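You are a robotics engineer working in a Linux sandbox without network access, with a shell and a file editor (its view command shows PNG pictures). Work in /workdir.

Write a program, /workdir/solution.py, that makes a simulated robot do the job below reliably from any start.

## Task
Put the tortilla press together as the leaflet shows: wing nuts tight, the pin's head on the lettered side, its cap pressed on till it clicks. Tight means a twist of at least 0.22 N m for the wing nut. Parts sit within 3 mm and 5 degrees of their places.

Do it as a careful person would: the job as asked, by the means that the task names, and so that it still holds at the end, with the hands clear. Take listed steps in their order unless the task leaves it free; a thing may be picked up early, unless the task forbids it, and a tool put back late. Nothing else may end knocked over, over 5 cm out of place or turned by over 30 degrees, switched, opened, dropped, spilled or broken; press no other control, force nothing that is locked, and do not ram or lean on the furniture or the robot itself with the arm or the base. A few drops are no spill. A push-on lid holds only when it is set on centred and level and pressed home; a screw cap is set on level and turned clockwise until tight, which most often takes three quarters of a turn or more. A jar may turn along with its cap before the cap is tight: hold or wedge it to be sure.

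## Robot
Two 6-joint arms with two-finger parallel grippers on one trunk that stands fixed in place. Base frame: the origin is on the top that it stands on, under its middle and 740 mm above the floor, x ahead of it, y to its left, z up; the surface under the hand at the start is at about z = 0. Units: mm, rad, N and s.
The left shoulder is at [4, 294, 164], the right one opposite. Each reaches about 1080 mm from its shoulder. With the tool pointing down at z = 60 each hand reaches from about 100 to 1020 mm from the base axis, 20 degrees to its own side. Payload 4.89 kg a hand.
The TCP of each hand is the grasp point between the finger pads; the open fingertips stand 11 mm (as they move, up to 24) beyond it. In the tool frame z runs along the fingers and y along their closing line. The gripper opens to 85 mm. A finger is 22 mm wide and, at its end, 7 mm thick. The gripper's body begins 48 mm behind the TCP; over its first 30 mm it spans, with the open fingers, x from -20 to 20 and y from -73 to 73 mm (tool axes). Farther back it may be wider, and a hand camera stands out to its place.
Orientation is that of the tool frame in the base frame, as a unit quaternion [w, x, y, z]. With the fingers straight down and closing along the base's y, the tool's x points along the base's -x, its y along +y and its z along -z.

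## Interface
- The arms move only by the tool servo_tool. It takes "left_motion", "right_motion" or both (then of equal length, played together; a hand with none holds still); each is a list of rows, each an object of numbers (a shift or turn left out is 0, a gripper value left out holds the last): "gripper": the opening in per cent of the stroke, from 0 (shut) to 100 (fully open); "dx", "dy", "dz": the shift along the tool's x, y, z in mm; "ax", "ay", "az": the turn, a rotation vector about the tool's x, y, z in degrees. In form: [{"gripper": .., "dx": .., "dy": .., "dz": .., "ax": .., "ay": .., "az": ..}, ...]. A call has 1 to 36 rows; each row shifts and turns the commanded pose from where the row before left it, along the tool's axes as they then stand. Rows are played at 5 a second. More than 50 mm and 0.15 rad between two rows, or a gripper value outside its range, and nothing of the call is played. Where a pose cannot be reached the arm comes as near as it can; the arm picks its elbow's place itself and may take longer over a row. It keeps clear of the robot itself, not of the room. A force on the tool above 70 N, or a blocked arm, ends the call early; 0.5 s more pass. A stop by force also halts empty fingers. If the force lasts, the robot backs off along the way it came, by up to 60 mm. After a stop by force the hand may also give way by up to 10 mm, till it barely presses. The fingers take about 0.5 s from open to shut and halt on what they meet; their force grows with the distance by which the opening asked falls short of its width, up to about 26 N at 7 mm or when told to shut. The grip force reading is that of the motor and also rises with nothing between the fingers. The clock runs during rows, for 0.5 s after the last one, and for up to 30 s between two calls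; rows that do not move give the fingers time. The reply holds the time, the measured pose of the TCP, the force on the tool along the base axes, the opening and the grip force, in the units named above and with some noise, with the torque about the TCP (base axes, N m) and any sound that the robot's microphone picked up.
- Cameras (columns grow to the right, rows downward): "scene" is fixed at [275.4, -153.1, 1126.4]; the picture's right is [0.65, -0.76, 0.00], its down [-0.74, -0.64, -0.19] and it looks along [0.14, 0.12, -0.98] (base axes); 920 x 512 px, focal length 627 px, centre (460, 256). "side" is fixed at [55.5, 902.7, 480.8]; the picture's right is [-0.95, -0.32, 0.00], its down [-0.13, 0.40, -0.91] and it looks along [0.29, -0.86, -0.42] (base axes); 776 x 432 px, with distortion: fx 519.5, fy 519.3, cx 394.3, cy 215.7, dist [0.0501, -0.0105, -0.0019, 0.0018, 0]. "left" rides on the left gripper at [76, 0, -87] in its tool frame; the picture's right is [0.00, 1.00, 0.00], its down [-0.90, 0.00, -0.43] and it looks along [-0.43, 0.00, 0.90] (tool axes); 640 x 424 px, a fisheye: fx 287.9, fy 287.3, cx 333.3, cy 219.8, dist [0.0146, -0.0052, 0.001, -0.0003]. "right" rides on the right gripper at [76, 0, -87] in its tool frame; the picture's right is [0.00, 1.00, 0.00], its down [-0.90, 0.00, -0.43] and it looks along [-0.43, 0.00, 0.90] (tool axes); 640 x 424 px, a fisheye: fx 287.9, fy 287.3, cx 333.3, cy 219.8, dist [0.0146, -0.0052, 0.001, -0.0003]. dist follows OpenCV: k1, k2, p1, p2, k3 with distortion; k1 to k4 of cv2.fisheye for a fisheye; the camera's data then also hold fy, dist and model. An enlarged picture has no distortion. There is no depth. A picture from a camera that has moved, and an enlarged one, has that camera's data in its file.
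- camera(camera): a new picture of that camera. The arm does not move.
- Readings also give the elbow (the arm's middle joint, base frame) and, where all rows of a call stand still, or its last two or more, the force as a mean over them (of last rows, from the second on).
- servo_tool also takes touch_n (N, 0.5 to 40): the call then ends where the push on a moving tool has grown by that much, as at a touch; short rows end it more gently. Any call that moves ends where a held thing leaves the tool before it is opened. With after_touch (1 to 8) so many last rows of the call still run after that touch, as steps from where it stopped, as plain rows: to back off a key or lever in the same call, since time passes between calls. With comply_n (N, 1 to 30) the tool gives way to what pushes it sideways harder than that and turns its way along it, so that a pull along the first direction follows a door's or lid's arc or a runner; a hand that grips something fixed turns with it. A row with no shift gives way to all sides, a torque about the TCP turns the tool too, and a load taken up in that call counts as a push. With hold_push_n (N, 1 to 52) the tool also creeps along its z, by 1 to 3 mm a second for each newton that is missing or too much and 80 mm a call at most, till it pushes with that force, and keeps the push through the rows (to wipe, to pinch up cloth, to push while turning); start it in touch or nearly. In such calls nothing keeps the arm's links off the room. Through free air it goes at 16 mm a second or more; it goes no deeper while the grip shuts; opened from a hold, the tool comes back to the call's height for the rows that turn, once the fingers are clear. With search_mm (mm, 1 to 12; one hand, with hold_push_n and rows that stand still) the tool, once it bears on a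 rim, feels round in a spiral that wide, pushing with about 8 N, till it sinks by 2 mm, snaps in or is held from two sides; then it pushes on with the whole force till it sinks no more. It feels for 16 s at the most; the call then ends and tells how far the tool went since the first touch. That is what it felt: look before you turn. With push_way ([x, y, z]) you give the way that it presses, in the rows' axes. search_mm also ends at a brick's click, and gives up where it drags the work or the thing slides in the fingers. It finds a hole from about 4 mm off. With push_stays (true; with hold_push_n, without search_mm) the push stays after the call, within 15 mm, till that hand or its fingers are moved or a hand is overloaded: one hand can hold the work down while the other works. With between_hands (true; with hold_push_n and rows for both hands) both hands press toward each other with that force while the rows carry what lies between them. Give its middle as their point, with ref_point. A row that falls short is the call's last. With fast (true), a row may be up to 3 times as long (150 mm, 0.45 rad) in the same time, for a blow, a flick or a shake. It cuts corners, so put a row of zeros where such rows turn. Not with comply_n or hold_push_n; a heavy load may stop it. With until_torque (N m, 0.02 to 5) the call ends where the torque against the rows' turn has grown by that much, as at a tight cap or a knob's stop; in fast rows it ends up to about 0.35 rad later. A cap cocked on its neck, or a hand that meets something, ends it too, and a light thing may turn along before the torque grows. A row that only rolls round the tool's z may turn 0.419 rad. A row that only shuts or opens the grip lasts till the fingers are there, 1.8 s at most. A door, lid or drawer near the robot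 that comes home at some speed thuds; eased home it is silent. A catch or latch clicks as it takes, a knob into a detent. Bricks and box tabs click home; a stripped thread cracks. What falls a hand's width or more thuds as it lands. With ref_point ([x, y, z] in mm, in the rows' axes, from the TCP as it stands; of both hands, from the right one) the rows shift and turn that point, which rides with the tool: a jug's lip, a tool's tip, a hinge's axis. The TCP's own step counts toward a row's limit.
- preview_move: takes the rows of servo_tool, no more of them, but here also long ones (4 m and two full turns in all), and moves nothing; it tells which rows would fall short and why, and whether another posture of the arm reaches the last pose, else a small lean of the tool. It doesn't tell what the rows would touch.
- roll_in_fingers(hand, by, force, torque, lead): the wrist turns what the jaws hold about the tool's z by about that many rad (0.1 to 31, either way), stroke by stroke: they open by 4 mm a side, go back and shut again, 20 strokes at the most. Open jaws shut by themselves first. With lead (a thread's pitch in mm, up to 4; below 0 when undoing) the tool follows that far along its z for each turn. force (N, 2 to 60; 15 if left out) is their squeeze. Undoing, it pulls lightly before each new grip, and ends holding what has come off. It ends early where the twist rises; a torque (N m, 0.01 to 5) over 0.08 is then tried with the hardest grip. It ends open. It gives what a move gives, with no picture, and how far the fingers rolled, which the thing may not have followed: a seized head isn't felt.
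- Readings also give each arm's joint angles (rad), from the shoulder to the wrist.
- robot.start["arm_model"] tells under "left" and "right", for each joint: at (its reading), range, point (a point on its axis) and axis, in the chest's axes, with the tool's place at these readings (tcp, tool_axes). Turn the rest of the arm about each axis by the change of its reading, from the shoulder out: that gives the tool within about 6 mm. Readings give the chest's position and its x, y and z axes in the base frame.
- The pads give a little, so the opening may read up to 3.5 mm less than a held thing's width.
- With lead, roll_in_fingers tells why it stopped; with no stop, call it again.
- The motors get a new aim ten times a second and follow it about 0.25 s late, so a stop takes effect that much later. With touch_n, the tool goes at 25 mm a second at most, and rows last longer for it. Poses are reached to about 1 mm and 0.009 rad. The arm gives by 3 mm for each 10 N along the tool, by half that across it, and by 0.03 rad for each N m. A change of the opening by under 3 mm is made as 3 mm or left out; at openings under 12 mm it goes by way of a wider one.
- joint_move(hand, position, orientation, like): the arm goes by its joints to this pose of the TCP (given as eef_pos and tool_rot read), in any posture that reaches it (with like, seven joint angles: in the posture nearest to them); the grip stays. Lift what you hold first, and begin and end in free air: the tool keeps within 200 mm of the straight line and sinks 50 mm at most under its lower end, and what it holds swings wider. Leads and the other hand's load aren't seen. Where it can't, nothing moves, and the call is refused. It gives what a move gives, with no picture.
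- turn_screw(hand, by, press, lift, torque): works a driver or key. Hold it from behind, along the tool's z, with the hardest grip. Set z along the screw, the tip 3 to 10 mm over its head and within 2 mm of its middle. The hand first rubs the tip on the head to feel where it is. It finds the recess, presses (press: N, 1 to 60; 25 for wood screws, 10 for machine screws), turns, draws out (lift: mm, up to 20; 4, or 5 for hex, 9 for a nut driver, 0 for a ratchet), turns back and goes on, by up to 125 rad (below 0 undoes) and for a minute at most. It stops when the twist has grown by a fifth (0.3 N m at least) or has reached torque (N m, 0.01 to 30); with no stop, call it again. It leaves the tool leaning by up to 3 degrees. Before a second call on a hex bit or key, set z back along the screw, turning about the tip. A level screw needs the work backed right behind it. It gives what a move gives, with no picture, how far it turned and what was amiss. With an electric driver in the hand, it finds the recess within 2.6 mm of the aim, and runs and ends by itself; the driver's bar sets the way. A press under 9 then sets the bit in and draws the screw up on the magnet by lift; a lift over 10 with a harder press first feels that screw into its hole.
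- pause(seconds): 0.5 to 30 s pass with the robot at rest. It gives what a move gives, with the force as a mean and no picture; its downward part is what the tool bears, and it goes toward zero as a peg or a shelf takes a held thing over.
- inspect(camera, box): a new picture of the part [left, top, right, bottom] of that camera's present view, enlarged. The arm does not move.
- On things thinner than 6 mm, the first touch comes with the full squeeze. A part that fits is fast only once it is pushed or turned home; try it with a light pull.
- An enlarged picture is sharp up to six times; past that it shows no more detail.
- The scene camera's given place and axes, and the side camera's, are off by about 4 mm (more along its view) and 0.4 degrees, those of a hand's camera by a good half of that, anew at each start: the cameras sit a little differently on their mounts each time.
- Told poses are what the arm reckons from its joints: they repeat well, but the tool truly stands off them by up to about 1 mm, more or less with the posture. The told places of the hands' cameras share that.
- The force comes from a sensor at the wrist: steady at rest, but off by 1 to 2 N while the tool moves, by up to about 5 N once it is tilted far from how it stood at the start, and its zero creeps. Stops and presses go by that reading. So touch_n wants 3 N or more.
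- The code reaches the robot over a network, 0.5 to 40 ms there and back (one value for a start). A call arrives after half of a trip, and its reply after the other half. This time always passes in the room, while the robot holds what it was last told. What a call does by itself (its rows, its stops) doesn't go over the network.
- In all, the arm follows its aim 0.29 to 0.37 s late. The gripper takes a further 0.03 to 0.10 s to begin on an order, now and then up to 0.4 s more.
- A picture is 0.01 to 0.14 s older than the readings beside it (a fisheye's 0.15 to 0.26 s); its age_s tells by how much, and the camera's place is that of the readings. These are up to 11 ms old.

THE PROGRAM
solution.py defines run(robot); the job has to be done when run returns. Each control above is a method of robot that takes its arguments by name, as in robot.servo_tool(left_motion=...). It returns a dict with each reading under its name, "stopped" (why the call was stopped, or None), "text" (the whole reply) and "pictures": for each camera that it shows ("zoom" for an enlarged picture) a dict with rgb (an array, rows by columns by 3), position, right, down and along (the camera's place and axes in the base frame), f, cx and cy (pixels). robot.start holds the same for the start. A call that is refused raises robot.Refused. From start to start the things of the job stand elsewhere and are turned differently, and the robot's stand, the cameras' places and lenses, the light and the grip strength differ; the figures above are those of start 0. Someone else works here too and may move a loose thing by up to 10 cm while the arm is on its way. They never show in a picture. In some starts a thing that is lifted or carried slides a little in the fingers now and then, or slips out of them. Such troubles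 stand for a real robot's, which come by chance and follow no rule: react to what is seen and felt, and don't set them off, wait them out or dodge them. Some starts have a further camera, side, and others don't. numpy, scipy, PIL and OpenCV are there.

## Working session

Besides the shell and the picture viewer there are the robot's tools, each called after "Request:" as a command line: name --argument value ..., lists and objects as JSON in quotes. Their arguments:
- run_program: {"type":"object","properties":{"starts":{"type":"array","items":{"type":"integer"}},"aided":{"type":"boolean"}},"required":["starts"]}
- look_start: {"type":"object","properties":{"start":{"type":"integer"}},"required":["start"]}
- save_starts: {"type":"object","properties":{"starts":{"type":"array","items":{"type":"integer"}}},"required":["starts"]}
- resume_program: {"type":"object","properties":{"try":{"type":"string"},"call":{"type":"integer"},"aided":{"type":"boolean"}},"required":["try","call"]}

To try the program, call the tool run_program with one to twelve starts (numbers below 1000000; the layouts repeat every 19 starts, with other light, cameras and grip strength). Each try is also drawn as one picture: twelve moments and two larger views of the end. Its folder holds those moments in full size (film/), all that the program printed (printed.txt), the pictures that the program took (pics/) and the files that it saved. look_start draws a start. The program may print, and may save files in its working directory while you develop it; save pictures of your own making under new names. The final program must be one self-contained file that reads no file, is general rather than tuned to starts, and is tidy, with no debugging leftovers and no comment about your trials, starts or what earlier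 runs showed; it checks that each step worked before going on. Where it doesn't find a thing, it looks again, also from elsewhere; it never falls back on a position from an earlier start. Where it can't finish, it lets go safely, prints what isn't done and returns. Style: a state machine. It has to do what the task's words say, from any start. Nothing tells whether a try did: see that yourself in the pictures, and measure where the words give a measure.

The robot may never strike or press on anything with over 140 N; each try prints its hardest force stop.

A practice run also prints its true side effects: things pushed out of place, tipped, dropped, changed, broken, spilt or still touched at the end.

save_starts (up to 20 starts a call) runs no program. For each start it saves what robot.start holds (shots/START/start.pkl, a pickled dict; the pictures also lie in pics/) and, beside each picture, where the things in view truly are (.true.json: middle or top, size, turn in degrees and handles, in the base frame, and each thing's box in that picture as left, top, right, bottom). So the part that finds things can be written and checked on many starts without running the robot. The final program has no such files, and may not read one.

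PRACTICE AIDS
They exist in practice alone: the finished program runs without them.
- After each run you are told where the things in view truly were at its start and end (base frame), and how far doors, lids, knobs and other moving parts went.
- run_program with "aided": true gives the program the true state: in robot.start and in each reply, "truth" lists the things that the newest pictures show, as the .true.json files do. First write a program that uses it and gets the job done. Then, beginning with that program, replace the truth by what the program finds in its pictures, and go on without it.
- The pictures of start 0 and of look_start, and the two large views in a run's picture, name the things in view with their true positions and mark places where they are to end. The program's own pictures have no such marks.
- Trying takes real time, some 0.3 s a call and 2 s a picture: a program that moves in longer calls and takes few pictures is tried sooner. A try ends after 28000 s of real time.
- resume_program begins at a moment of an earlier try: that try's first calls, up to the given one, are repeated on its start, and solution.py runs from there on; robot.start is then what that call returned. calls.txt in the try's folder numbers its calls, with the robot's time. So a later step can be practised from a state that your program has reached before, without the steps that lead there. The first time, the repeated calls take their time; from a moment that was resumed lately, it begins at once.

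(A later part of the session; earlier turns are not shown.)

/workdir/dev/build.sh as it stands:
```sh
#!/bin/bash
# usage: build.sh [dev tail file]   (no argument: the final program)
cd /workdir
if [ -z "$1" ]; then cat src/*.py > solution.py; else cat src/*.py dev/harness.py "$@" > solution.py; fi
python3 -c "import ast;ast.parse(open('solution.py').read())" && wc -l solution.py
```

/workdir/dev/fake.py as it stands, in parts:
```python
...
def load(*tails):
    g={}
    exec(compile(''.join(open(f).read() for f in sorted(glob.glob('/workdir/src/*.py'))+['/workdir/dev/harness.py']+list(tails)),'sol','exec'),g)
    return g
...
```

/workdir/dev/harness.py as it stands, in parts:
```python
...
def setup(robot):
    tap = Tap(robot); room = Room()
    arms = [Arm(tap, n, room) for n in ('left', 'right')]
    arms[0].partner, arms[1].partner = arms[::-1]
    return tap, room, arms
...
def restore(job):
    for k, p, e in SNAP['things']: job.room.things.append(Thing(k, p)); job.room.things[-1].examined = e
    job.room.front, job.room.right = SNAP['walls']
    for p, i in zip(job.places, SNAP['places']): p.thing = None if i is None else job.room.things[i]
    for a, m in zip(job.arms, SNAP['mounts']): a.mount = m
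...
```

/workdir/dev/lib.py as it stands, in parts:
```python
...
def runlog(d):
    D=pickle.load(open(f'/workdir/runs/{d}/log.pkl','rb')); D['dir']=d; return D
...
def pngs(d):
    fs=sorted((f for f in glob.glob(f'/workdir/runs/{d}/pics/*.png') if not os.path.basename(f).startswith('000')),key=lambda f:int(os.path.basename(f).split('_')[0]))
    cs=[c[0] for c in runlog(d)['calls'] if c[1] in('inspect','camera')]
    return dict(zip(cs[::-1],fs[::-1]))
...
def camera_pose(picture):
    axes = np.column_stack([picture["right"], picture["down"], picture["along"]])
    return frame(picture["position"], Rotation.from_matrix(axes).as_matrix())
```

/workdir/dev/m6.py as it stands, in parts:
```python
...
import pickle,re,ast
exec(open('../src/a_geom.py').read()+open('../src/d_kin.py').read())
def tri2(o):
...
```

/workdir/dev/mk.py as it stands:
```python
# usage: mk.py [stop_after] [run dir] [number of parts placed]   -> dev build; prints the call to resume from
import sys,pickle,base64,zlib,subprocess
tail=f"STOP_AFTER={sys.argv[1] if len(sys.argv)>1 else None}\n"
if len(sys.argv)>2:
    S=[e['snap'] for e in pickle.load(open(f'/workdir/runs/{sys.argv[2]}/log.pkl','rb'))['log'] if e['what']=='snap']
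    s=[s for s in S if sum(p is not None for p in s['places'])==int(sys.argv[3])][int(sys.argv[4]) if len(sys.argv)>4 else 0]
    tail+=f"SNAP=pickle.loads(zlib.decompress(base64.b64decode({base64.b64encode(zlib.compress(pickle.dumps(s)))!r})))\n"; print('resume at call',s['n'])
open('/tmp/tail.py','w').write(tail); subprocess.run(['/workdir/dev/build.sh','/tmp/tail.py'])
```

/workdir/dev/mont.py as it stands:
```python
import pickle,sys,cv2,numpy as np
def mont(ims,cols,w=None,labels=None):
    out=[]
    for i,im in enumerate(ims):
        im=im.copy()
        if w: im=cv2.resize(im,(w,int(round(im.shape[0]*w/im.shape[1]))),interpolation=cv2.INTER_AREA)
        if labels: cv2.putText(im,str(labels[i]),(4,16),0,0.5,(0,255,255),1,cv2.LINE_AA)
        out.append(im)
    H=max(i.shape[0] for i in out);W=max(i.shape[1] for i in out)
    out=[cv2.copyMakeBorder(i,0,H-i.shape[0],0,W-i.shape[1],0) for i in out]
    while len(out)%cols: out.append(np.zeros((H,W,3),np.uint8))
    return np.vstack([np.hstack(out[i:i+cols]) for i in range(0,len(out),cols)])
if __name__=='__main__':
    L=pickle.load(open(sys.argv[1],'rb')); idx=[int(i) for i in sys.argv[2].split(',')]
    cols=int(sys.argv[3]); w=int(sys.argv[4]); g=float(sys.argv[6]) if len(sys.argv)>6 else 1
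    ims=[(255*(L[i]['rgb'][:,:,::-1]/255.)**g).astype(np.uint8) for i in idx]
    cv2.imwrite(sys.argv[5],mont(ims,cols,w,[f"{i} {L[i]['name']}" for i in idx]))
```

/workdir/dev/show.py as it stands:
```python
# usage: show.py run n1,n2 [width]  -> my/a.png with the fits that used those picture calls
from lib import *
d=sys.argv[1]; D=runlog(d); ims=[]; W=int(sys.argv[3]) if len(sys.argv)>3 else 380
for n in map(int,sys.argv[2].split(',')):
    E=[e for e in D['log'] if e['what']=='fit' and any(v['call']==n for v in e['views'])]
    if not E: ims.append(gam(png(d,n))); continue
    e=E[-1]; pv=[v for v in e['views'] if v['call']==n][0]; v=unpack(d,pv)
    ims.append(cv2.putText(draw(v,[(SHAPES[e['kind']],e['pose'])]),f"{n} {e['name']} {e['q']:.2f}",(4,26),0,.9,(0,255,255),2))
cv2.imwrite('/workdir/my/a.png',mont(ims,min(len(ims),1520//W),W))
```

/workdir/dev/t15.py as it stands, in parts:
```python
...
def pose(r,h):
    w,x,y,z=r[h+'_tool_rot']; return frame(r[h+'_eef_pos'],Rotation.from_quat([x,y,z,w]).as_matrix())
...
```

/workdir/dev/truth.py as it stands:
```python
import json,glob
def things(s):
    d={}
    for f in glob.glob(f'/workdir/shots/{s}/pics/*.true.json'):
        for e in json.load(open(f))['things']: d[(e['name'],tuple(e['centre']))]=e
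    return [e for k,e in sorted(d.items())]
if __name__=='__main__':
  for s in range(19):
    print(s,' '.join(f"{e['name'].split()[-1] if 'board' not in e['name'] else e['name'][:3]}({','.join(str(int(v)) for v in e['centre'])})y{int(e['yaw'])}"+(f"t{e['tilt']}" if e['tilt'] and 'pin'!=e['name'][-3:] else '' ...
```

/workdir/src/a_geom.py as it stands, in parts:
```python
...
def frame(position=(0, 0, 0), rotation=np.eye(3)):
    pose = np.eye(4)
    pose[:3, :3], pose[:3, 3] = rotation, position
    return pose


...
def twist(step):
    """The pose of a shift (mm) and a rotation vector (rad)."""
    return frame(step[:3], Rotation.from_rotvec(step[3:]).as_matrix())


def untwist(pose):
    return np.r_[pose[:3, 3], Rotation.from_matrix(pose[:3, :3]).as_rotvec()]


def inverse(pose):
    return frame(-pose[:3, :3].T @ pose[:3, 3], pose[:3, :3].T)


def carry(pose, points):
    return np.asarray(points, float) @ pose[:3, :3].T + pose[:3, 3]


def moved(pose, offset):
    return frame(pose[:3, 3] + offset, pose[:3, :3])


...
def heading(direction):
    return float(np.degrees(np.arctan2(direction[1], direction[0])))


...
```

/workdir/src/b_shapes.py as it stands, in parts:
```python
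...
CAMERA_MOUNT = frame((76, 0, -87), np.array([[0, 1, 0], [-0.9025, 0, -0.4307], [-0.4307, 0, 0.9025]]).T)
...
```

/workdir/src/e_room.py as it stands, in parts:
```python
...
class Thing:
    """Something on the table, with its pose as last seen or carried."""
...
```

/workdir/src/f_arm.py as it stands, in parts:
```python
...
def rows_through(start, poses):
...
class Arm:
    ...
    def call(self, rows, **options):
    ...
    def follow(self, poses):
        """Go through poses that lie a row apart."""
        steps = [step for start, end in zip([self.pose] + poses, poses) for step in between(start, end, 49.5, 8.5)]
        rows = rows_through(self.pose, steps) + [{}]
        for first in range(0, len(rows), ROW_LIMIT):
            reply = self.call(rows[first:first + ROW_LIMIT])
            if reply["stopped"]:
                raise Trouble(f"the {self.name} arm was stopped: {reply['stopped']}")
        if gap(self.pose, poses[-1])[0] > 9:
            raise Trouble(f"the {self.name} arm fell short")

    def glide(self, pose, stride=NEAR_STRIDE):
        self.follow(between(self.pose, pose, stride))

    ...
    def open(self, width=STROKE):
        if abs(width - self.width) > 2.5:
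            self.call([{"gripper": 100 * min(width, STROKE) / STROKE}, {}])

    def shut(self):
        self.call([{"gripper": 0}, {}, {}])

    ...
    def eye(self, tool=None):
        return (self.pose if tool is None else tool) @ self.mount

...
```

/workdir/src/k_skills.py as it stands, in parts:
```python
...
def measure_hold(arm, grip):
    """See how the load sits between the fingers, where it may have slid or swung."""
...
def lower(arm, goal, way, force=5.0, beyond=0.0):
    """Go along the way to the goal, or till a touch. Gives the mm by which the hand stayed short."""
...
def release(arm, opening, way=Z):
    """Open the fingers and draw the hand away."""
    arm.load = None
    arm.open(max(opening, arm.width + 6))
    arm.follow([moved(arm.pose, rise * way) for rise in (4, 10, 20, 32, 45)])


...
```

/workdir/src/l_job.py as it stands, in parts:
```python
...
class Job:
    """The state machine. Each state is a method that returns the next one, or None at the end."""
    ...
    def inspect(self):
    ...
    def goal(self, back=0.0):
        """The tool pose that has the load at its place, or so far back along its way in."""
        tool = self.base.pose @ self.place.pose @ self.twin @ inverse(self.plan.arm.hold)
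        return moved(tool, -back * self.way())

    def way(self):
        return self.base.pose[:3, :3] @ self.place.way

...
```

```bash
cd /workdir/dev && cat > t18.py <<'E'
from lib import *
np.set_printoptions(precision=2,suppress=True,linewidth=200)
d=sys.argv[1]; D=runlog(d)
last=None; ref={}
for n,name,kw,r in D['calls']:
    if name=='servo_tool': last=r; lkw=kw
    if name=='inspect' and n in pngs(d):
        j=json.load(open(pngs(d)[n][:-4]+'.json')); h=kw['camera']
        w,x,y,z=last[h+'_tool_rot']; T=frame(last[h+'_eef_pos'],Rotation.from_quat([x,y,z,w]).as_matrix())
        rows=list(lkw.values())[0]
        # inspect pictures keep the camera's axes?
        C=camera_pose(j); M=inverse(T)@C
        print(n,h,M[:3,3],untwist(frame(rotation=CAMERA_MOUNT[:3,:3].T@M[:3,:3]))[3:]*57.3,len(rows),np.array([rows[-2].get(k,0) for k in('dx','dy','dz','ax','ay','az')]) if len(rows)>1 else '', last[h+'_eef_pos'],last[h+'_tool_rot'])
E
python3 t18.py 011_start0; python3 t18.py 010_start0 | tail -32; ls ../runs/011_start0/pics | head -40; grep -n "inspect\|camera" ../runs/011_start0/calls.txt | tail -14 | cut -c1-150
```

```text
136 right [ 76.34  -0.1  -87.37] [-0.07  0.06 -0.04] 3 [10.88  2.36  6.19 -0.01 -0.02 -0.06] [344.3, -116.8, 88.4] [0.0, 0.867, -0.498, 0.001]
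138 right [ 76.32  -0.46 -87.17] [-0.11  0.06 -0.07] 3 [29.65  2.04  6.91 -0.02 -0.04  0.1 ] [380.0, -180.9, 71.1] [0.0, 0.867, -0.498, 0.001]
140 right [ 75.3   -0.52 -87.3 ] [ 0.12  0.1  -0.05] 17 [-5.32  4.42 -2.25 -0.    0.    5.12] [517.3, -77.2, 131.7] [-0.004, 0.003, 1.0, -0.001]
142 right [ 75.28  -0.58 -87.06] [-0.    0.07 -0.03] 3 [31.9  -0.98  7.44 -0.06 -0.19 -0.15] [442.6, -76.6, 115.6] [-0.001, -0.002, 1.0, 0.003]
145 right [ 75.44  -0.47 -87.02] [-0.06  0.02  0.  ] 5 [ 8.92 -4.44  3.23  0.02  0.06 -2.19] [379.7, -182.7, 85.5] [-0.003, -0.23, 0.973, -0.004]
151 right [ 75.54  -1.05 -87.28] [ 0.06  0.16 -0.04] 8 [  0.13   0.03 -13.     0.     0.     0.  ] [379.4, -182.5, 83.9] [-0.004, -0.229, 0.973, -0.001]
153 right [ 75.22  -0.66 -87.25] [ 0.08  0.08 -0.03] 7 [ 1.43 -0.87 28.67 -0.    0.    0.  ] [440.1, -76.7, 104.3] [0.001, 0.01, 1.0, 0.002]
154 right [ 75.22  -0.66 -87.25] [ 0.08  0.08 -0.04] 7 [ 1.43 -0.87 28.67 -0.    0.    0.  ] [440.1, -76.7, 104.3] [0.001, 0.01, 1.0, 0.002]
160 right [ 75.29  -0.8  -87.4 ] [-0.    0.12  0.01] 2 [-0.21  0.06  0.09  0.   -0.21  0.04] [440.3, -76.9, 103.0] [-0.004, 0.01, 1.0, 0.004]
161 right [ 75.29  -0.8  -87.4 ] [-0.    0.11  0.01] 2 [-0.21  0.06  0.09  0.   -0.21  0.04] [440.3, -76.9, 103.0] [-0.004, 0.01, 1.0, 0.004]
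170 right [ 75.44  -0.66 -86.9 ] [0.03 0.1  0.03] 3 [-0.14 -0.21 19.52 -0.    0.   -0.  ] [440.9, -77.3, 102.8] [-0.002, 0.01, 1.0, 0.006]
171 right [ 75.44  -0.66 -86.9 ] [0.03 0.11 0.04] 3 [-0.14 -0.21 19.52 -0.    0.   -0.  ] [440.9, -77.3, 102.8] [-0.002, 0.01, 1.0, 0.006]
75 right [ 75.17  -0.55 -86.85] [0.04 0.09 0.01] 12 [-0.32 17.27 36.85 -0.    0.02  0.  ] [556.8, -268.7, 91.1] [-0.001, 0.0, 1.0, 0.002]
77 right [ 75.35  -0.47 -87.  ] [0.04 0.08 0.05] 3 [31.34  0.08  7.75  0.13 -0.07  0.01] [484.6, -267.3, 74.2] [0.002, 0.0, 1.0, -0.001]
79 right [ 76.34  -0.75 -87.09] [-0.15  0.05 -0.08] 14 [-16.15  10.06  -3.86  -0.01   0.01  -5.63] [441.2, 0.4, 134.6] [-0.003, -0.705, 0.71, 0.001]
81 right [ 76.22  -0.16 -87.29] [-0.02 -0.05 -0.01] 3 [31.51  2.09  7.94  0.15  0.   -0.14] [440.3, -72.6, 116.7] [-0.001, 0.708, -0.706, 0.002]
84 right [ 75.28   0.72 -87.08] [ 0.12  0.08 -0.05] 26 [-4.2   0.85  0.77 -0.    0.    4.77] [482.8, -255.0, 85.3] [-0.002, 0.798, 0.602, 0.002]
90 right [ 75.26   0.5  -87.12] [ 0.02  0.03 -0.  ] 8 [ -0.01   0.02 -13.     0.     0.     0.  ] [482.4, -254.4, 84.1] [0.002, 0.795, 0.606, 0.003]
92 right [ 76.04  -0.3  -87.17] [-0.05 -0.01 -0.01] 27 [-0.07  0.05 20.    0.   -0.    0.  ] [439.5, -75.7, 113.3] [-0.001, -0.698, 0.716, -0.004]
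93 right [ 76.04  -0.3  -87.17] [-0.04 -0.01 -0.01] 27 [-0.07  0.05 20.    0.   -0.    0.  ] [439.5, -75.7, 113.3] [-0.001, -0.698, 0.716, -0.004]
100 right [ 76.45  -0.89 -87.08] [-0.16  0.04 -0.09] 3 [-36.01   2.29 -17.17   0.04  -0.04  -0.42] [440.1, -1.0, 132.7] [0.001, 0.708, -0.707, 0.001]
102 right [ 76.    -0.79 -87.1 ] [-0.08  0.01 -0.09] 3 [31.    2.15  7.78 -0.   -0.    0.08] [438.8, -72.8, 116.0] [0.0, 0.708, -0.707, 0.0]
104 right [ 75.75  -0.31 -87.18] [ 0.03 -0.    0.05] 6 [3.62 2.27 1.32 0.   0.   0.74] [285.7, -161.2, 93.3] [0.0, -0.499, 0.867, 0.001]
106 right [ 76.11  -0.89 -87.02] [-0.09  0.17 -0.05] 3 [30.11  2.05  9.93  0.05  0.02 -0.09] [249.3, -223.9, 75.7] [-0.001, -0.498, 0.867, -0.002]
108 right [ 76.34  -0.08 -86.85] [-0.08 -0.04  0.05] 9 [-24.24  -7.5   -1.39   0.01  -0.01  -5.82] [289.0, -9.6, 133.9] [0.002, 0.867, -0.498, 0.0]
110 right [ 76.44  -0.23 -87.07] [-0.04  0.05 -0.01] 3 [29.39  1.46  7.25  0.08 -0.01  0.08] [325.9, -72.5, 116.6] [-0.004, 0.867, -0.499, 0.001]
113 right [ 75.06   0.39 -86.38] [ 0.05  0.01 -0.05] 27 [-3.33 -4.45  2.35 -0.2  -1.26  7.99] [239.3, -205.8, 83.3] [0.211, 0.579, 0.772, -0.155]
120 right [ 75.25   0.31 -86.85] [0.09 0.05 0.02] 8 [ -6.55   0.01 -11.23   0.     0.     0.  ] [240.5, -207.5, 82.5] [0.212, 0.576, 0.774, -0.152]
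122 right [ 76.39  -0.35 -87.35] [-0.13  0.02 -0.01] 28 [ 9.94  0.01 17.36 -0.    0.   -0.  ] [327.9, -82.9, 111.8] [0.182, -0.677, 0.69, 0.18]
123 right [ 76.39  -0.35 -87.35] [-0.13  0.02 -0.  ] 28 [ 9.94  0.01 17.36 -0.    0.   -0.  ] [327.9, -82.9, 111.8] [0.182, -0.677, 0.69, 0.18]
132 right [ 76.69  -0.54 -86.86] [-0.16  0.04 -0.11] 7 [-7.54  0.95 -5.16 -0.2   2.23 -2.44] [289.9, -8.6, 132.9] [0.001, 0.865, -0.502, 0.002]
134 right [ 76.22  -0.39 -87.27] [-0.08  0.08 -0.09] 3 [29.14  1.9   7.23 -0.01 -0.04 -0.06] [325.7, -71.8, 116.3] [0.0, 0.865, -0.502, 0.001]
136 right [ 76.3   -0.24 -87.27] [-0.06  0.04 -0.07] 3 [10.87  2.39  6.25 -0.   -0.   -0.03] [344.0, -117.2, 88.1] [0.0, 0.867, -0.498, 0.001]
138 right [ 76.57  -0.09 -86.99] [-0.14 -0.   -0.16] 3 [29.51  1.91  6.92 -0.02 -0.02  0.14] [380.3, -180.3, 71.4] [0.001, 0.865, -0.502, 0.001]
140 right [ 75.17  -0.57 -87.15] [ 0.02  0.2  -0.01] 17 [-5.3   4.42 -2.22  0.    0.    5.1 ] [515.2, -75.8, 131.5] [-0.001, 0.001, 1.0, -0.003]
142 right [ 75.1   -0.65 -87.1 ] [0.05 0.09 0.02] 3 [31.35 -1.34  7.32 -0.07 -0.05 -0.01] [442.5, -76.8, 115.4] [0.0, 0.0, 1.0, -0.002]
145 right [ 75.52  -0.5  -87.11] [ 0.01  0.12 -0.04] 4 [ 23.37 -29.05  11.42  -0.09   0.15  -0.62] [380.4, -182.2, 85.1] [-0.006, -0.017, 1.0, 0.002]
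152 right [ 74.99  -0.71 -87.14] [ 0.09  0.15 -0.03] 8 [  0.08  -0.05 -13.     0.     0.     0.  ] [380.7, -182.7, 84.1] [-0.003, -0.017, 1.0, -0.002]
154 right [ 75.1   -0.73 -87.1 ] [ 0.04  0.11 -0.05] 7 [ 1.2  -0.75 28.7   0.   -0.   -0.  ] [440.3, -76.8, 105.7] [0.0, 0.008, 1.0, 0.001]
155 right [ 75.1   -0.63 -87.2 ] [ 0.05  0.1  -0.05] 7 [ 1.2  -0.75 28.7   0.   -0.   -0.  ] [440.3, -76.8, 105.7] [0.0, 0.008, 1.0, 0.001]
163 right [ 74.72  -0.68 -87.27] [ 0.06  0.13 -0.04] 2 [ 0.02 -0.29  0.52 -0.43  0.01  0.12] [442.0, -76.9, 105.6] [-0.007, 0.008, 1.0, 0.004]
164 right [ 74.72  -0.68 -87.27] [ 0.06  0.13 -0.04] 2 [ 0.02 -0.29  0.52 -0.43  0.01  0.12] [442.0, -76.9, 105.6] [-0.007, 0.008, 1.0, 0.004]
175 right [ 75.41  -0.79 -87.02] [-0.    0.18 -0.01] 4 [-0.45 -0.03 19.53 -0.    0.   -0.  ] [442.3, -76.5, 105.1] [-0.012, 0.008, 1.0, 0.0]
176 right [ 75.31  -0.69 -87.02] [ 0.01  0.17 -0.01] 4 [-0.45 -0.03 19.53 -0.    0.   -0.  ] [442.3, -76.5, 105.1] [-0.012, 0.008, 1.0, 0.0]
160_zoom.json
160_zoom.png
162_zoom.json
162_zoom.png
164_zoom.json
164_zoom.png
167_zoom.json
167_zoom.png
169_zoom.json
169_zoom.png
172_zoom.json
172_zoom.png
179_zoom.json
179_zoom.png
181_zoom.json
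181_zoom.png
182_zoom.json
182_zoom.png
189_zoom.json
189_zoom.png
190_zoom.json
190_zoom.png
199_zoom.json
199_zoom.png
200_zoom.json
200_zoom.png
132:132 201.4 s inspect
134:134 202.7 s inspect
136:136 204.1 s inspect
138:138 205.4 s inspect
140:140 210.4 s inspect
142:142 211.8 s inspect
145:145 215.0 s inspect
151:151 225.3 s inspect
153:153 227.6 s inspect
154:154 227.7 s inspect
160:160 234.0 s inspect
161:161 234.1 s inspect
170:170 245.6 s inspect
171:171 245.7 s inspect
```

```bash
cd /workdir && python3 - <<'E'
s=open('src/f_arm.py').read()
s=s.replace("rows = rows_through(self.pose, steps) + [{}]\n","rows = rows_through(self.pose, steps) + [{}] * 3\n")
open('src/f_arm.py','w').write(s)
s=open('dev/mk.py').read()
s=s.replace("open('/tmp/tail.py','w')","import os\nif os.environ.get('EXTRA'): tail+=open(os.environ['EXTRA']).read()\nopen('/tmp/tail.py','w')")
open('dev/mk.py','w').write(s)
E
cat > dev/e1.py <<'E'
_ins = Job.insert
def insert(self):
    arm, place = self.plan.arm, self.place
    if place.name == "washer on the lettered side":
        arm.glide(moved(arm.pose, (1.5, 1.0, 0)))
        print('offset', arm.pose[:3,3]-self.goal()[:3,3])
        print('short', lower(arm, self.goal(), self.way(), 4, 1.5))
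        r = arm.call([{}]*2, hold_push_n=8, search_mm=3)
        print(r['text']); print('offset', arm.pose[:3,3]-self.goal()[:3,3])
        measure_hold(arm, self.plan.grip)
        release(arm, self.plan.put.opening)
        return self.verify
    return _ins(self)
Job.insert = insert
E
EXTRA=dev/e1.py python3 dev/mk.py 6 010_start0 3
```

```text
2149 solution.py
resume at call 134
```

Request:
resume_program --try "010_start0" --call 134

```text
start 0: the program ran to its end; ended at 312 s after 71 calls; force stops 0; side effects: none; picture: runs/012_start0/film.png
truly, at the start (base frame, mm): press base middle [386.0, 58.0, 56.0], turned -91.0 degrees; top plate middle [398.0, 358.0, 38.0], turned -93.0 degrees; press lever middle [248.0, 334.0, 22.0], turned -89.0 degrees; lever pin middle [379.0, -308.0, 21.0], turned -86.0 degrees; bearing block middle [246.0, -227.0, 22.0], turned 107.0 degrees; washer middle [380.0, -182.0, 19.0], turned 4.0 degrees; bearing block middle [479.0, -267.0, 22.0], turned 74.0 degrees; washer middle [384.0, -242.0, 19.0], turned 4.0 degrees; pin cap middle [374.0, -402.0, 9.0], turned -112.0 degrees; wing nut middle [279.0, -132.0, 10.0], turned -170.0 degrees; wing nut middle [192.0, -144.0, 10.0], turned 58.0 degrees; press leaflet middle [628.0, 52.0, 133.0], turned -89.0 degrees; fittings board middle [364.0, -244.0, 11.0], turned -86.0 degrees
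truly, at the end (base frame, mm): press base middle [386.0, 58.0, 56.0], turned -91.0 degrees; top plate middle [387.0, 49.0, 52.0], turned -91.0 degrees; press lever middle [248.0, 334.0, 22.0], turned -89.0 degrees; lever pin middle [379.0, -308.0, 21.0], turned -86.0 degrees; bearing block middle [328.0, -61.0, 36.0], turned -91.0 degrees; washer middle [440.0, -77.0, 49.0], turned 7.0 degrees; bearing block middle [441.0, -63.0, 36.0], turned -91.0 degrees; washer middle [328.0, -62.0, 49.0], turned 110.0 degrees; pin cap middle [374.0, -402.0, 9.0], turned -112.0 degrees; wing nut middle [279.0, -132.0, 10.0], turned -170.0 degrees; wing nut middle [192.0, -144.0, 10.0], turned 58.0 degrees; fittings board middle [364.0, -244.0, 11.0], turned -86.0 degrees; press leaflet middle [628.0, 52.0, 133.0], turned -89.0 degrees; plate board middle [387.0, 373.0, 5.0], turned -89.0 degrees
call 164 t=246 cpu=4 washer on the lettered side
   examine pin q=0.77 moved [ 1.2  2.9 -1.8  0.5 -0.7 31.3] pics [166, 168] 
   examine washer q=0.95 moved [-2.2  1.1  1.7 -4.3 -0.3  1.2] pics [170, 172] 
make_plan call 172 t=256 cpu=5 
   plan right staging=False w20 g0.0 take 1.0/1deg/o34 put 1.6/0deg
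sight_place call 172 t=256 cpu=6 
   locate_base base q=0.80 moved [ 0.  -0.1  0.6  0.  -0.  -0. ] pics [174, 176] 
pick call 176 t=263 cpu=7 
   confirm washer q=0.95 moved [-0.1 -0.3  0.  -0.   0.  -0. ] pics [179] 
   measure_hold washer q=0.93 moved [-0.3  0.  -0.1  0.1 -0.2 -0. ] pics [185] 
align call 185 t=280 cpu=7 
   measure_hold washer q=0.94 moved [-0.1 -0.  -0.   0.  -0.3  0. ] pics [187] 
   locate_base base q=0.68 moved [ 1.1  0.  -0.5 -0.   0.   0. ] pics [174, 176, 188] 
insert call 193 t=294 cpu=8 
offset [ 1.16  0.97 15.4 ]
   [195] stopped=stopped in row 5 (right hand): the force on the tool changed by as much as was asked; the  sound=None
short 11.50811484803005
   [197] stopped=stopped in row 2 (right hand): it sank and bears again, or is held from two sides; the com sound=None
t: 302.8
left_eef_pos: [346.4, 420.6, 448.4]
left_tool_rot: [-0.002, 0.001, 1.0, -0.001]
left_wrist_force: [-0.6, 0.0, -0.1]
left_mean force: [-0.8, 0.06, -0.13]
left_wrist_torque: [0.0, -0.09, 0.02]
left_width: 84.9
left_gripper_force: 0.0
left_joint angles: [-0.489, -0.506, 0.0, 1.67, 1.161, 1.571, -0.49]
left_elbow: [-119.0, 316.8, 536.2]
right_eef_pos: [327.2, -62.5, 72.0]
right_tool_rot: [0.004, -0.7, 0.714, 0.002]
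right_wrist_force: [0.5, 0.8, 1.9]
right_mean force: [-0.23, 0.55, 6.73]
right_wrist_torque: [-0.05, 0.02, 0.02]
right_width: 18.3
right_gripper_force: 25.5
right_joint angles: [0.62, 0.101, 0.0, 2.243, 2.349, 1.566, -0.932]
right_elbow: [90.9, -389.1, 587.0]
right joints allow a turn about the tool's z of: [3.84, -2.094]
the right tool went since the first touch: [-0.9, 1.1, -8.4]
chest position: [0.1, -0.1, 164.2]
chest axes: [[1.0, 0.0, 0.0], [0.0, 1.0, 0.0], [0.0, 0.0, 1.0]]
stopped in row 2 (right hand): it sank and bears again, or is held from two sides; the commanded pose is now the measured one
offset [0.56 1.77 5.5 ]
   measure_hold washer q=0.87 moved [  0.    0.    1.1   0.8 -13.4   0.7] pics [198] 
verify call 200 t=307 cpu=8 
   locate_base base q=0.03 moved [-1.4  7.1 -2.3 -0.   0.  -0. ] pics [203, 205] the base is not where it was seen
setback: the base is not where it was seen
recover call 205 t=312 cpu=8 
end t 311.8 calls 205
```

```bash
cd /workdir && cat runs/012_start0/printed.txt | head -30; cd dev; python3 show.py 012_start0 174,176,187,188,198,203 500; python3 - <<'E'
from lib import *
np.set_printoptions(precision=2,suppress=True,linewidth=200)
D=runlog('012_start0')
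for e in D['log']:
    if e['what']=='fit' and e['name']=='locate_base': print(e['n'],carry(e['pose'],[(134,56,60),(134,-56,60)]).ravel(),heading(e['pose'][:3,0]))
for c in D['calls'][-22:]:
    if c[1]=='servo_tool': print(c[0],c[3]['right_eef_pos'],c[3]['right_tool_rot'],c[3]['right_wrist_force'],c[3]['right_width'],len(c[2].get('right_motion',[])))
E
```

```text
choose call 134 t=203 cpu=1 
inspect call 134 t=203 cpu=1 washer on the far side
   examine washer q=0.94 moved [ -2.4   0.9   3.3  -2.3  -2.8 -42.8] pics [136, 138] 
make_plan call 138 t=206 cpu=1 
   plan right staging=False w20 g0.0 take 0.8/2deg/o34 put 1.7/0deg
sight_place call 138 t=206 cpu=2 
   locate_base base q=0.84 moved [ 0.3 -0.4  0.4 -0.  -0.   0. ] pics [140, 142] 
pick call 142 t=214 cpu=2 
   confirm washer q=0.95 moved [-0.2 -0.3 -0.  -0.1  0.1 -0. ] pics [145] 
   measure_hold washer q=0.94 moved [-0.7  0.  -0.1  0.1 -0.9 -0. ] pics [151] 
align call 151 t=228 cpu=3 
   measure_hold washer q=0.94 moved [-0.   0.1 -0.1  0.2 -0.6 -0. ] pics [153] 
   locate_base base q=0.85 moved [-0.   0.  -0.3 -0.  -0.  -0. ] pics [140, 142, 154] 
insert call 155 t=233 cpu=3 
   [156] stopped=stopped in row 13 (right hand): the force on the tool changed by as much as was asked; the sound=None
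short 0.8676747427054556
verify call 159 t=241 cpu=3 
   locate_base base q=0.76 moved [ 0.   0.2 -0.8  0.  -0.  -0. ] pics [162, 164] 
verify washer on the far side 0.96 [0.19 0.48 0.63 1.06 0.1  0.45]
choose call 164 t=246 cpu=4 
inspect call 164 t=246 cpu=4 washer on the lettered side
   examine pin q=0.77 moved [ 1.2  2.9 -1.8  0.5 -0.7 31.3] pics [166, 168] 
   examine washer q=0.95 moved [-2.2  1.1  1.7 -4.3 -0.3  1.2] pics [170, 172] 
make_plan call 172 t=256 cpu=5 
   plan right staging=False w20 g0.0 take 1.0/1deg/o34 put 1.6/0deg
sight_place call 172 t=256 cpu=6 
   locate_base base q=0.80 moved [ 0.  -0.1  0.6  0.  -0.  -0. ] pics [174, 176] 
pick call 176 t=263 cpu=7 
   confirm washer q=0.95 moved [-0.1 -0.3  0.  -0.   0.  -0. ] pics [179] 
   measure_hold washer q=0.93 moved [-0.3  0.  -0.1  0.1 -0.2 -0. ] pics [185] 
142 [439.48 -76.92  60.35 327.5  -75.03  60.28] -90.97050527358198
154 [439.5  -76.89  60.01 327.5  -75.    59.94] -90.97097234358299
164 [439.65 -76.89  59.22 327.6  -75.01  59.15] -90.97512363271008
176 [440.14 -76.63  59.86 327.53 -74.81  59.79] -91.01346277918604
188 [445.27 -75.58  59.21 327.46 -74.2   59.16] -91.4572319153101
205 [510.03 -62.5   55.31 333.25 -61.83  55.38] -138.8026125721779
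184 [383.5, -242.6, 83.8] [0.008, 0.15, 0.989, -0.004] [0.2, 0.6, 0.1] 18.3 10
186 [327.8, -73.4, 106.1] [0.001, -0.7, 0.714, 0.006] [0.3, 0.1, 1.1] 18.3 18
189 [326.9, -63.7, 80.3] [0.006, -0.7, 0.714, 0.001] [1.2, -0.3, 2.6] 18.3 5
190 [325.9, -64.6, 81.7] [0.006, -0.7, 0.714, 0.001] [0.5, 0.5, 0.7] 18.3 7
191 [326.8, -64.3, 81.8] [0.006, -0.7, 0.714, 0.001] [0.0, 0.4, 1.1] 18.3 7
192 [326.8, -64.2, 81.8] [0.006, -0.7, 0.714, 0.001] [0.6, 0.5, 0.9] 18.3 7
193 [326.5, -64.5, 82.0] [0.006, -0.7, 0.714, 0.001] [0.7, 0.3, 1.5] 18.3 7
194 [327.8, -63.3, 81.9] [0.006, -0.7, 0.714, 0.001] [0.4, 0.0, 1.1] 18.3 4
195 [328.1, -62.6, 79.3] [0.006, -0.7, 0.714, 0.001] [0.2, 0.8, 0.7] 18.3 11
196 [328.0, -64.0, 80.6] [0.006, -0.7, 0.714, 0.001] [0.7, 0.6, 1.1] 18.3 4
197 [327.2, -62.5, 72.0] [0.004, -0.7, 0.714, 0.002] [0.5, 0.8, 1.9] 18.3 2
199 [327.2, -62.5, 72.0] [0.004, -0.7, 0.714, 0.002] [0.1, 0.4, 1.0] 28.8 2
200 [327.1, -62.6, 116.6] [0.004, -0.7, 0.714, 0.002] [0.1, 0.4, 0.4] 28.8 8
201 [327.1, -62.6, 116.5] [0.004, -0.7, 0.714, 0.002] [0.4, 0.4, 0.4] 85.2 2
202 [326.4, 11.4, 131.2] [-0.001, -0.706, 0.708, -0.002] [0.6, 0.2, 1.0] 85.2 5
204 [326.6, -60.0, 112.8] [0.0, -0.707, 0.707, 0.003] [0.4, 0.6, 1.3] 85.2 5
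```

```bash
cd /workdir/dev && python3 - <<'E'
from lib import *
for d in('010_start0','012_start0'):
  D=runlog(d)
  print([float('%.1e'%np.abs(e['pose'][:3,:3].T@e['pose'][:3,:3]-np.eye(3)).max()) for e in D['log'] if e['what']=='fit' and e['name']=='locate_base'])
E
cd /workdir && python3 - <<'E'
s=open('src/a_geom.py').read()
s=s.replace('''def inverse(pose):
    return frame(-pose[:3, :3].T @ pose[:3, 3], pose[:3, :3].T)''','''def inverse(pose):
    return np.linalg.inv(pose)''')
open('src/a_geom.py','w').write(s)
s=open('dev/harness.py').read()
s=s.replace("job.room.things.append(Thing(k, p));","job.room.things.append(Thing(k, twist(untwist(p))));")
open('dev/harness.py','w').write(s)
E
EXTRA=dev/e1.py python3 dev/mk.py 6 010_start0 3
```

```text
[6.7e-15, 9.8e-14, 1.5e-12, 2.2e-11, 3.3e-10, 5e-09, 7.4e-08, 1.1e-06, 1.7e-05, 0.00025, 0.0038, 0.055, 0.063]
[0.00014, 0.0012, 0.011, 0.094, 0.59, 1.5]
2149 solution.py
resume at call 134
```

Request:
resume_program --try "010_start0" --call 134

```text
start 0: the program ran to its end; ended at 521 s after 180 calls; force stops 0; side effects: none; picture: runs/013_start0/film.png
truly, at the start (base frame, mm): press base middle [386.0, 58.0, 56.0], turned -91.0 degrees; top plate middle [398.0, 358.0, 38.0], turned -93.0 degrees; press lever middle [248.0, 334.0, 22.0], turned -89.0 degrees; lever pin middle [379.0, -308.0, 21.0], turned -86.0 degrees; bearing block middle [246.0, -227.0, 22.0], turned 107.0 degrees; washer middle [380.0, -182.0, 19.0], turned 4.0 degrees; bearing block middle [479.0, -267.0, 22.0], turned 74.0 degrees; washer middle [384.0, -242.0, 19.0], turned 4.0 degrees; pin cap middle [374.0, -402.0, 9.0], turned -112.0 degrees; wing nut middle [279.0, -132.0, 10.0], turned -170.0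 degrees; wing nut middle [192.0, -144.0, 10.0], turned 58.0 degrees; press leaflet middle [628.0, 52.0, 133.0], turned -89.0 degrees; fittings board middle [364.0, -244.0, 11.0], turned -86.0 degrees
truly, at the end (base frame, mm): press base middle [386.0, 58.0, 56.0], turned -91.0 degrees; top plate middle [387.0, 48.0, 52.0], turned -91.0 degrees; press lever middle [248.0, 334.0, 22.0], turned -89.0 degrees; lever pin middle [379.0, -308.0, 21.0], turned -86.0 degrees; bearing block middle [329.0, -62.0, 36.0], turned -91.0 degrees; washer middle [440.0, -77.0, 49.0], turned -24.0 degrees; bearing block middle [441.0, -64.0, 36.0], turned -91.0 degrees; washer middle [329.0, -75.0, 49.0], turned 106.0 degrees; pin cap middle [374.0, -402.0, 9.0], turned -112.0 degrees; wing nut middle [279.0, -132.0, 10.0], turned -170.0 degrees; wing nut middle [440.0, -77.0, 60.0], turned 56.0 degrees; fittings board middle [364.0, -244.0, 11.0], turned -86.0 degrees; press leaflet middle [628.0, 52.0, 133.0], turned -89.0 degrees; plate board middle [387.0, 373.0, 5.0], turned -89.0 degrees
6 t=410 cpu=16 
   [257] stopped=stopped in row 5 (right hand): the force on the tool changed by as much as was asked; the  sound=None
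short 10.278454815248258
0 [ 0.9   1.01 35.77] 180 [1.  1.  1.1] [-0.07  0.21  0.05] 36.0 None None
1 [ 0.5   0.11 34.87] 180 [-2.6 -2.   1.6] [-0.05  0.29  0.04] 36.0 None None
2 [ 0.6  -0.09 33.77] 180 [-3.4 -2.1  3.6] [-0.09  0.23  0.04] 36.0 None None
3 [ 0.3   0.11 33.07] 180 [-0.7 -4.2  2.1] [-0.17  0.09  0.05] 36.0 None None
4 [ 0.1  -0.19 31.87] 180 [-1.4 -1.3  1.3] [-0.18  0.17  0.04] 36.0 None None
5 [ 0.2  -0.09 30.87] 180 [-2.9 -2.   4.1] [-0.04  0.16  0.05] 36.0 None None
6 [ 0.   -0.39 29.67] 180 [-1.9 -1.   1. ] [-0.16  0.23  0.04] 36.0 None None
7 [-0.4  -0.39 28.97] 180 [-2.3 -5.8  1.6] [-0.07  0.38  0.03] 36.0 None None
8 [-0.7  -1.69 27.77] 180 [-6.  -1.7  1.8] [-0.12  0.28  0.06] 36.0 None None
9 [-0.3  -0.69 26.47] 180 [-7.4 -1.1  4.5] [-0.03  0.28  0.04] 36.0 None None
10 [ 0.2  -0.69 25.17] 180 [-1.9 -2.   1.4] [-0.06  0.27  0.04] 36.0 None None
11 [ 0.   -0.79 24.07] 180 [-5.1 -3.7  2. ] [-0.09  0.31  0.04] 36.0 None None
   [307] stopped=stopped in row 8 (right hand): the torque grew by the amount asked; the commanded pose is  sound=None
12 [ 0.5  -0.59 22.97] 116 [-3.1  3.3  1.1] [-0.23 -0.09 -0.11] 34.4 stopped in row 8 (right hand): the torque grew by the amount asked; the commanded pose is now the measured one None
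t: 512.4
left_eef_pos: [345.9, 418.4, 450.9]
left_tool_rot: [0.002, 0.003, 1.0, 0.0]
left_wrist_force: [-0.7, 0.2, -0.3]
left_wrist_torque: [-0.03, -0.1, 0.0]
left_width: 84.9
left_gripper_force: 0.0
left_joint angles: [-0.483, -0.51, 0.0, 1.667, 1.161, 1.569, -0.49]
left_elbow: [-120.0, 317.0, 535.0]
right_eef_pos: [440.1, -77.2, 72.7]
right_tool_rot: [-0.001, 0.483, 0.875, -0.014]
right_wrist_force: [-3.1, 3.3, 1.1]
right_wrist_torque: [-0.23, -0.09, -0.11]
right_width: 34.4
right_gripper_force: 25.1
right_joint angles: [0.476, 0.251, 0.0, 2.04, 2.269, 1.585, 1.485]
right_elbow: [150.9, -365.0, 575.9]
right joints allow a turn about the tool's z of: [1.571, -4.363]
chest position: [0.1, -0.1, 164.2]
chest axes: [[1.0, 0.0, 0.0], [0.0, 1.0, 0.0], [0.0, 0.0, 1.0]]
stopped in row 8 (right hand): the torque grew by the amount asked; the commanded pose is now the measured one
verify call 309 t=516 cpu=16 
   locate_base base q=0.66 moved [ 0.7  0.3  0.5 -0.  -0.  -0. ] pics [312, 314] 
verify wing nut on the far side 0.45 [  2.18   2.52  -1.99  -2.85  -1.01 126.74]
end t 520.7 calls 314
```

```bash
cd /workdir && sed -n 14,32p runs/013_start0/printed.txt | cut -c1-170; grep -n "short\|went since\|offset" runs/013_start0/printed.txt; cat > dev/e2.py <<'E'
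def run(robot):
    tap, room, arms = setup(robot); arm = arms[1]
    def show(tag, r): print(tag, arm.pose[:3,3], round(heading(arm.pose[:3,0]),1), 'F', arm.force, 'T', arm.torque, arm.width, (r['stopped'] or '')[:50], r.get('sound'))
    show('start', arm.call([{}]*2))
    for k in range(3): show('step', arm.call([{'az': 2}, {}, {}]))
    arm.open(46); show('open', arm.call([{}]*2))
    r = tap.inspect(camera='right', box=[233, 150, 433, 350])
    arm.call([{'az': -20}]*5+[{}]); show('back', arm.call([{}]*2))
    arm.glide(moved(arm.pose, 6*Z))
    r = tap.inspect(camera='right', box=[233, 150, 433, 350])
    arm.shut(); show('shut', arm.call([{}]*2))
    for k in range(14):
        show('step', arm.call([{'az': 3}, {}, {}]))
        if arm.torque[2] > 0.6: break
    arm.open(46); show('open', arm.call([{}]*2))
    r = tap.inspect(camera='right', box=[233, 150, 433, 350])
E
EXTRA=dev/e2.py python3 dev/mk.py
```

```text
insert call 155 t=234 cpu=3 
   [156] stopped=stopped in row 6 (right hand): the force on the tool changed by as much as was asked; the  sound=None
short 11.082413397330503
align call 158 t=238 cpu=3 
   measure_hold washer q=0.94 moved [-0.   0.  -0.  -0.1  0.1  0. ] pics [160] 
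   locate_base base q=0.75 moved [ 0.1 -0.  -0.1  0.  -0.   0. ] pics [140, 142, 161] 
insert call 168 t=255 cpu=4 
   [169] stopped=stopped in row 13 (right hand): the force on the tool changed by as much as was asked; the sound=None
short 1.3689273148196726
verify call 172 t=263 cpu=4 
   locate_base base q=0.67 moved [ 0.   0.  -0.4  0.   0.  -0.1] pics [175, 177] 
verify washer on the far side 0.95 [-0.4   0.27 -0.08  0.9  -0.02  1.33]
choose call 177 t=268 cpu=4 
inspect call 177 t=268 cpu=4 washer on the lettered side
   examine pin q=0.77 moved [ 1.   3.3 -1.9  0.8 -0.5 24.8] pics [179, 181] 
   examine washer q=0.92 moved [-2.1  1.1  1.6 -4.1 -0.1  1.3] pics [183, 185] 
make_plan call 185 t=277 cpu=6 
   plan right staging=False w20 g0.0 take 1.0/1deg/o34 put 1.6/0deg
sight_place call 185 t=277 cpu=7 
16:short 11.082413397330503
22:short 1.3689273148196726
41:offset [ 1.19  1.35 14.72]
43:short 10.815099743922529
65:the right tool went since the first touch: [-1.8, -0.9, -9.1]
69:offset [-0.21  0.65  1.72]
98:short 10.278454815248258
2150 solution.py
```

Request:
resume_program --try "013_start0" --call 307

```text
start 0: the program ran to its end; ended at 548 s after 30 calls; force stops 0; side effects: none; picture: runs/014_start0/film.png
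truly, at the start (base frame, mm): press base middle [386.0, 58.0, 56.0], turned -91.0 degrees; top plate middle [398.0, 358.0, 38.0], turned -93.0 degrees; press lever middle [248.0, 334.0, 22.0], turned -89.0 degrees; lever pin middle [379.0, -308.0, 21.0], turned -86.0 degrees; bearing block middle [246.0, -227.0, 22.0], turned 107.0 degrees; washer middle [380.0, -182.0, 19.0], turned 4.0 degrees; bearing block middle [479.0, -267.0, 22.0], turned 74.0 degrees; washer middle [384.0, -242.0, 19.0], turned 4.0 degrees; pin cap middle [374.0, -402.0, 9.0], turned -112.0 degrees; wing nut middle [279.0, -132.0, 10.0], turned -170.0 degrees; wing nut middle [192.0, -144.0, 10.0], turned 58.0 degrees; press leaflet middle [628.0, 52.0, 133.0], turned -89.0 degrees; fittings board middle [364.0, -244.0, 11.0], turned -86.0 degrees
truly, at the end (base frame, mm): press base middle [386.0, 58.0, 56.0], turned -91.0 degrees; top plate middle [387.0, 48.0, 52.0], turned -91.0 degrees; press lever middle [248.0, 334.0, 22.0], turned -89.0 degrees; lever pin middle [379.0, -308.0, 21.0], turned -86.0 degrees; bearing block middle [328.0, -62.0, 36.0], turned -91.0 degrees; washer middle [440.0, -77.0, 49.0], turned -24.0 degrees; bearing block middle [440.0, -64.0, 36.0], turned -91.0 degrees; washer middle [328.0, -75.0, 49.0], turned 106.0 degrees; pin cap middle [374.0, -402.0, 9.0], turned -112.0 degrees; wing nut middle [279.0, -132.0, 10.0], turned -170.0 degrees; wing nut middle [440.0, -77.0, 60.0], turned 20.0 degrees; fittings board middle [364.0, -244.0, 11.0], turned -86.0 degrees; press leaflet middle [628.0, 52.0, 133.0], turned -89.0 degrees; plate board middle [387.0, 373.0, 5.0], turned -89.0 degrees
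start [440.  -77.2  72.4] 123.8 F [0.7 1.7 0.1] T [-0.19  0.03 -0.06] 34.4  None
step [440.2 -77.6  72.4] 121.7 F [0.2 1.  0. ] T [-0.17  0.02 -0.03] 34.1  None
step [440.2 -77.6  72.4] 119.8 F [0.  1.  0.1] T [-0.15  0.01 -0.07] 33.5  None
step [440.2 -77.7  72.5] 117.7 F [0.2 1.2 0.3] T [-0.18  0.02 -0.07] 33.2  None
open [440.2 -77.7  72.4] 117.7 F [0.1 1.2 0.4] T [-0.17  0.03  0.  ] 45.6  None
back [440.2 -77.6  73.2] -142.1 F [0.2 0.8 0.2] T [-0.13  0.04  0.  ] 45.6  None
shut [439.5 -77.   79.2] -142.2 F [-2.6  3.2  1.3] T [-0.14  0.06 -0.04] 13.3  None
step [439.6 -77.   79.2] -144.7 F [-2.1  3.3  0.7] T [-0.16  0.06  0.11] 12.7  None
step [439.6 -77.   79.2] -147.7 F [-2.1  3.7  0.3] T [-0.12  0.09  0.14] 13.3  None
step [439.6 -77.   79.2] -150.8 F [-2.   3.2 -0.1] T [0.02 0.14 0.15] 13.3  None
step [439.6 -77.   79.2] -153.5 F [-1.4  3.9  0.2] T [-0.2   0.15  0.17] 13.3  None
step [439.6 -76.9  79.2] -156.7 F [-0.9  3.5 -0.2] T [0.01 0.21 0.18] 13.3  None
step [439.6 -77.   79.2] -159.6 F [-2.   2.8  0.7] T [-0.05  0.15  0.19] 13.3  None
step [439.6 -76.9  79.2] -162.6 F [-0.6  3.9  0.3] T [-0.07  0.14  0.23] 13.3  None
step [439.6 -76.9  79.1] -165.6 F [-1.2  3.3 -0.1] T [-0.01  0.15  0.27] 13.3  None
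step [439.7 -76.9  79.1] -168.6 F [-1.7  3.  -0.1] T [-0.05  0.11  0.31] 13.3  None
step [439.6 -76.9  79.1] -171.5 F [-1.3  3.7 -0.1] T [-0.13  0.18  0.33] 13.3  None
step [439.6 -76.8  79.1] -174.4 F [-0.9  3.7  0.2] T [-0.12  0.31  0.38] 13.6  None
step [439.7 -76.9  79.1] -177.3 F [-2.   3.2  0.4] T [-0.01 -0.04  0.39] 13.6  None
step [439.7 -76.8  79.1] 179.6 F [-1.7  2.8  1.7] T [0.02 0.21 0.44] 13.6  None
step [439.8 -76.9  79.1] 176.8 F [-1.   3.4  0. ] T [-0.04  0.03  0.51] 13.6  None
open [440.4 -77.7  79.2] 175.7 F [-0.1  0.4  0.2] T [-0.07  0.   -0.01] 46.8  None
```

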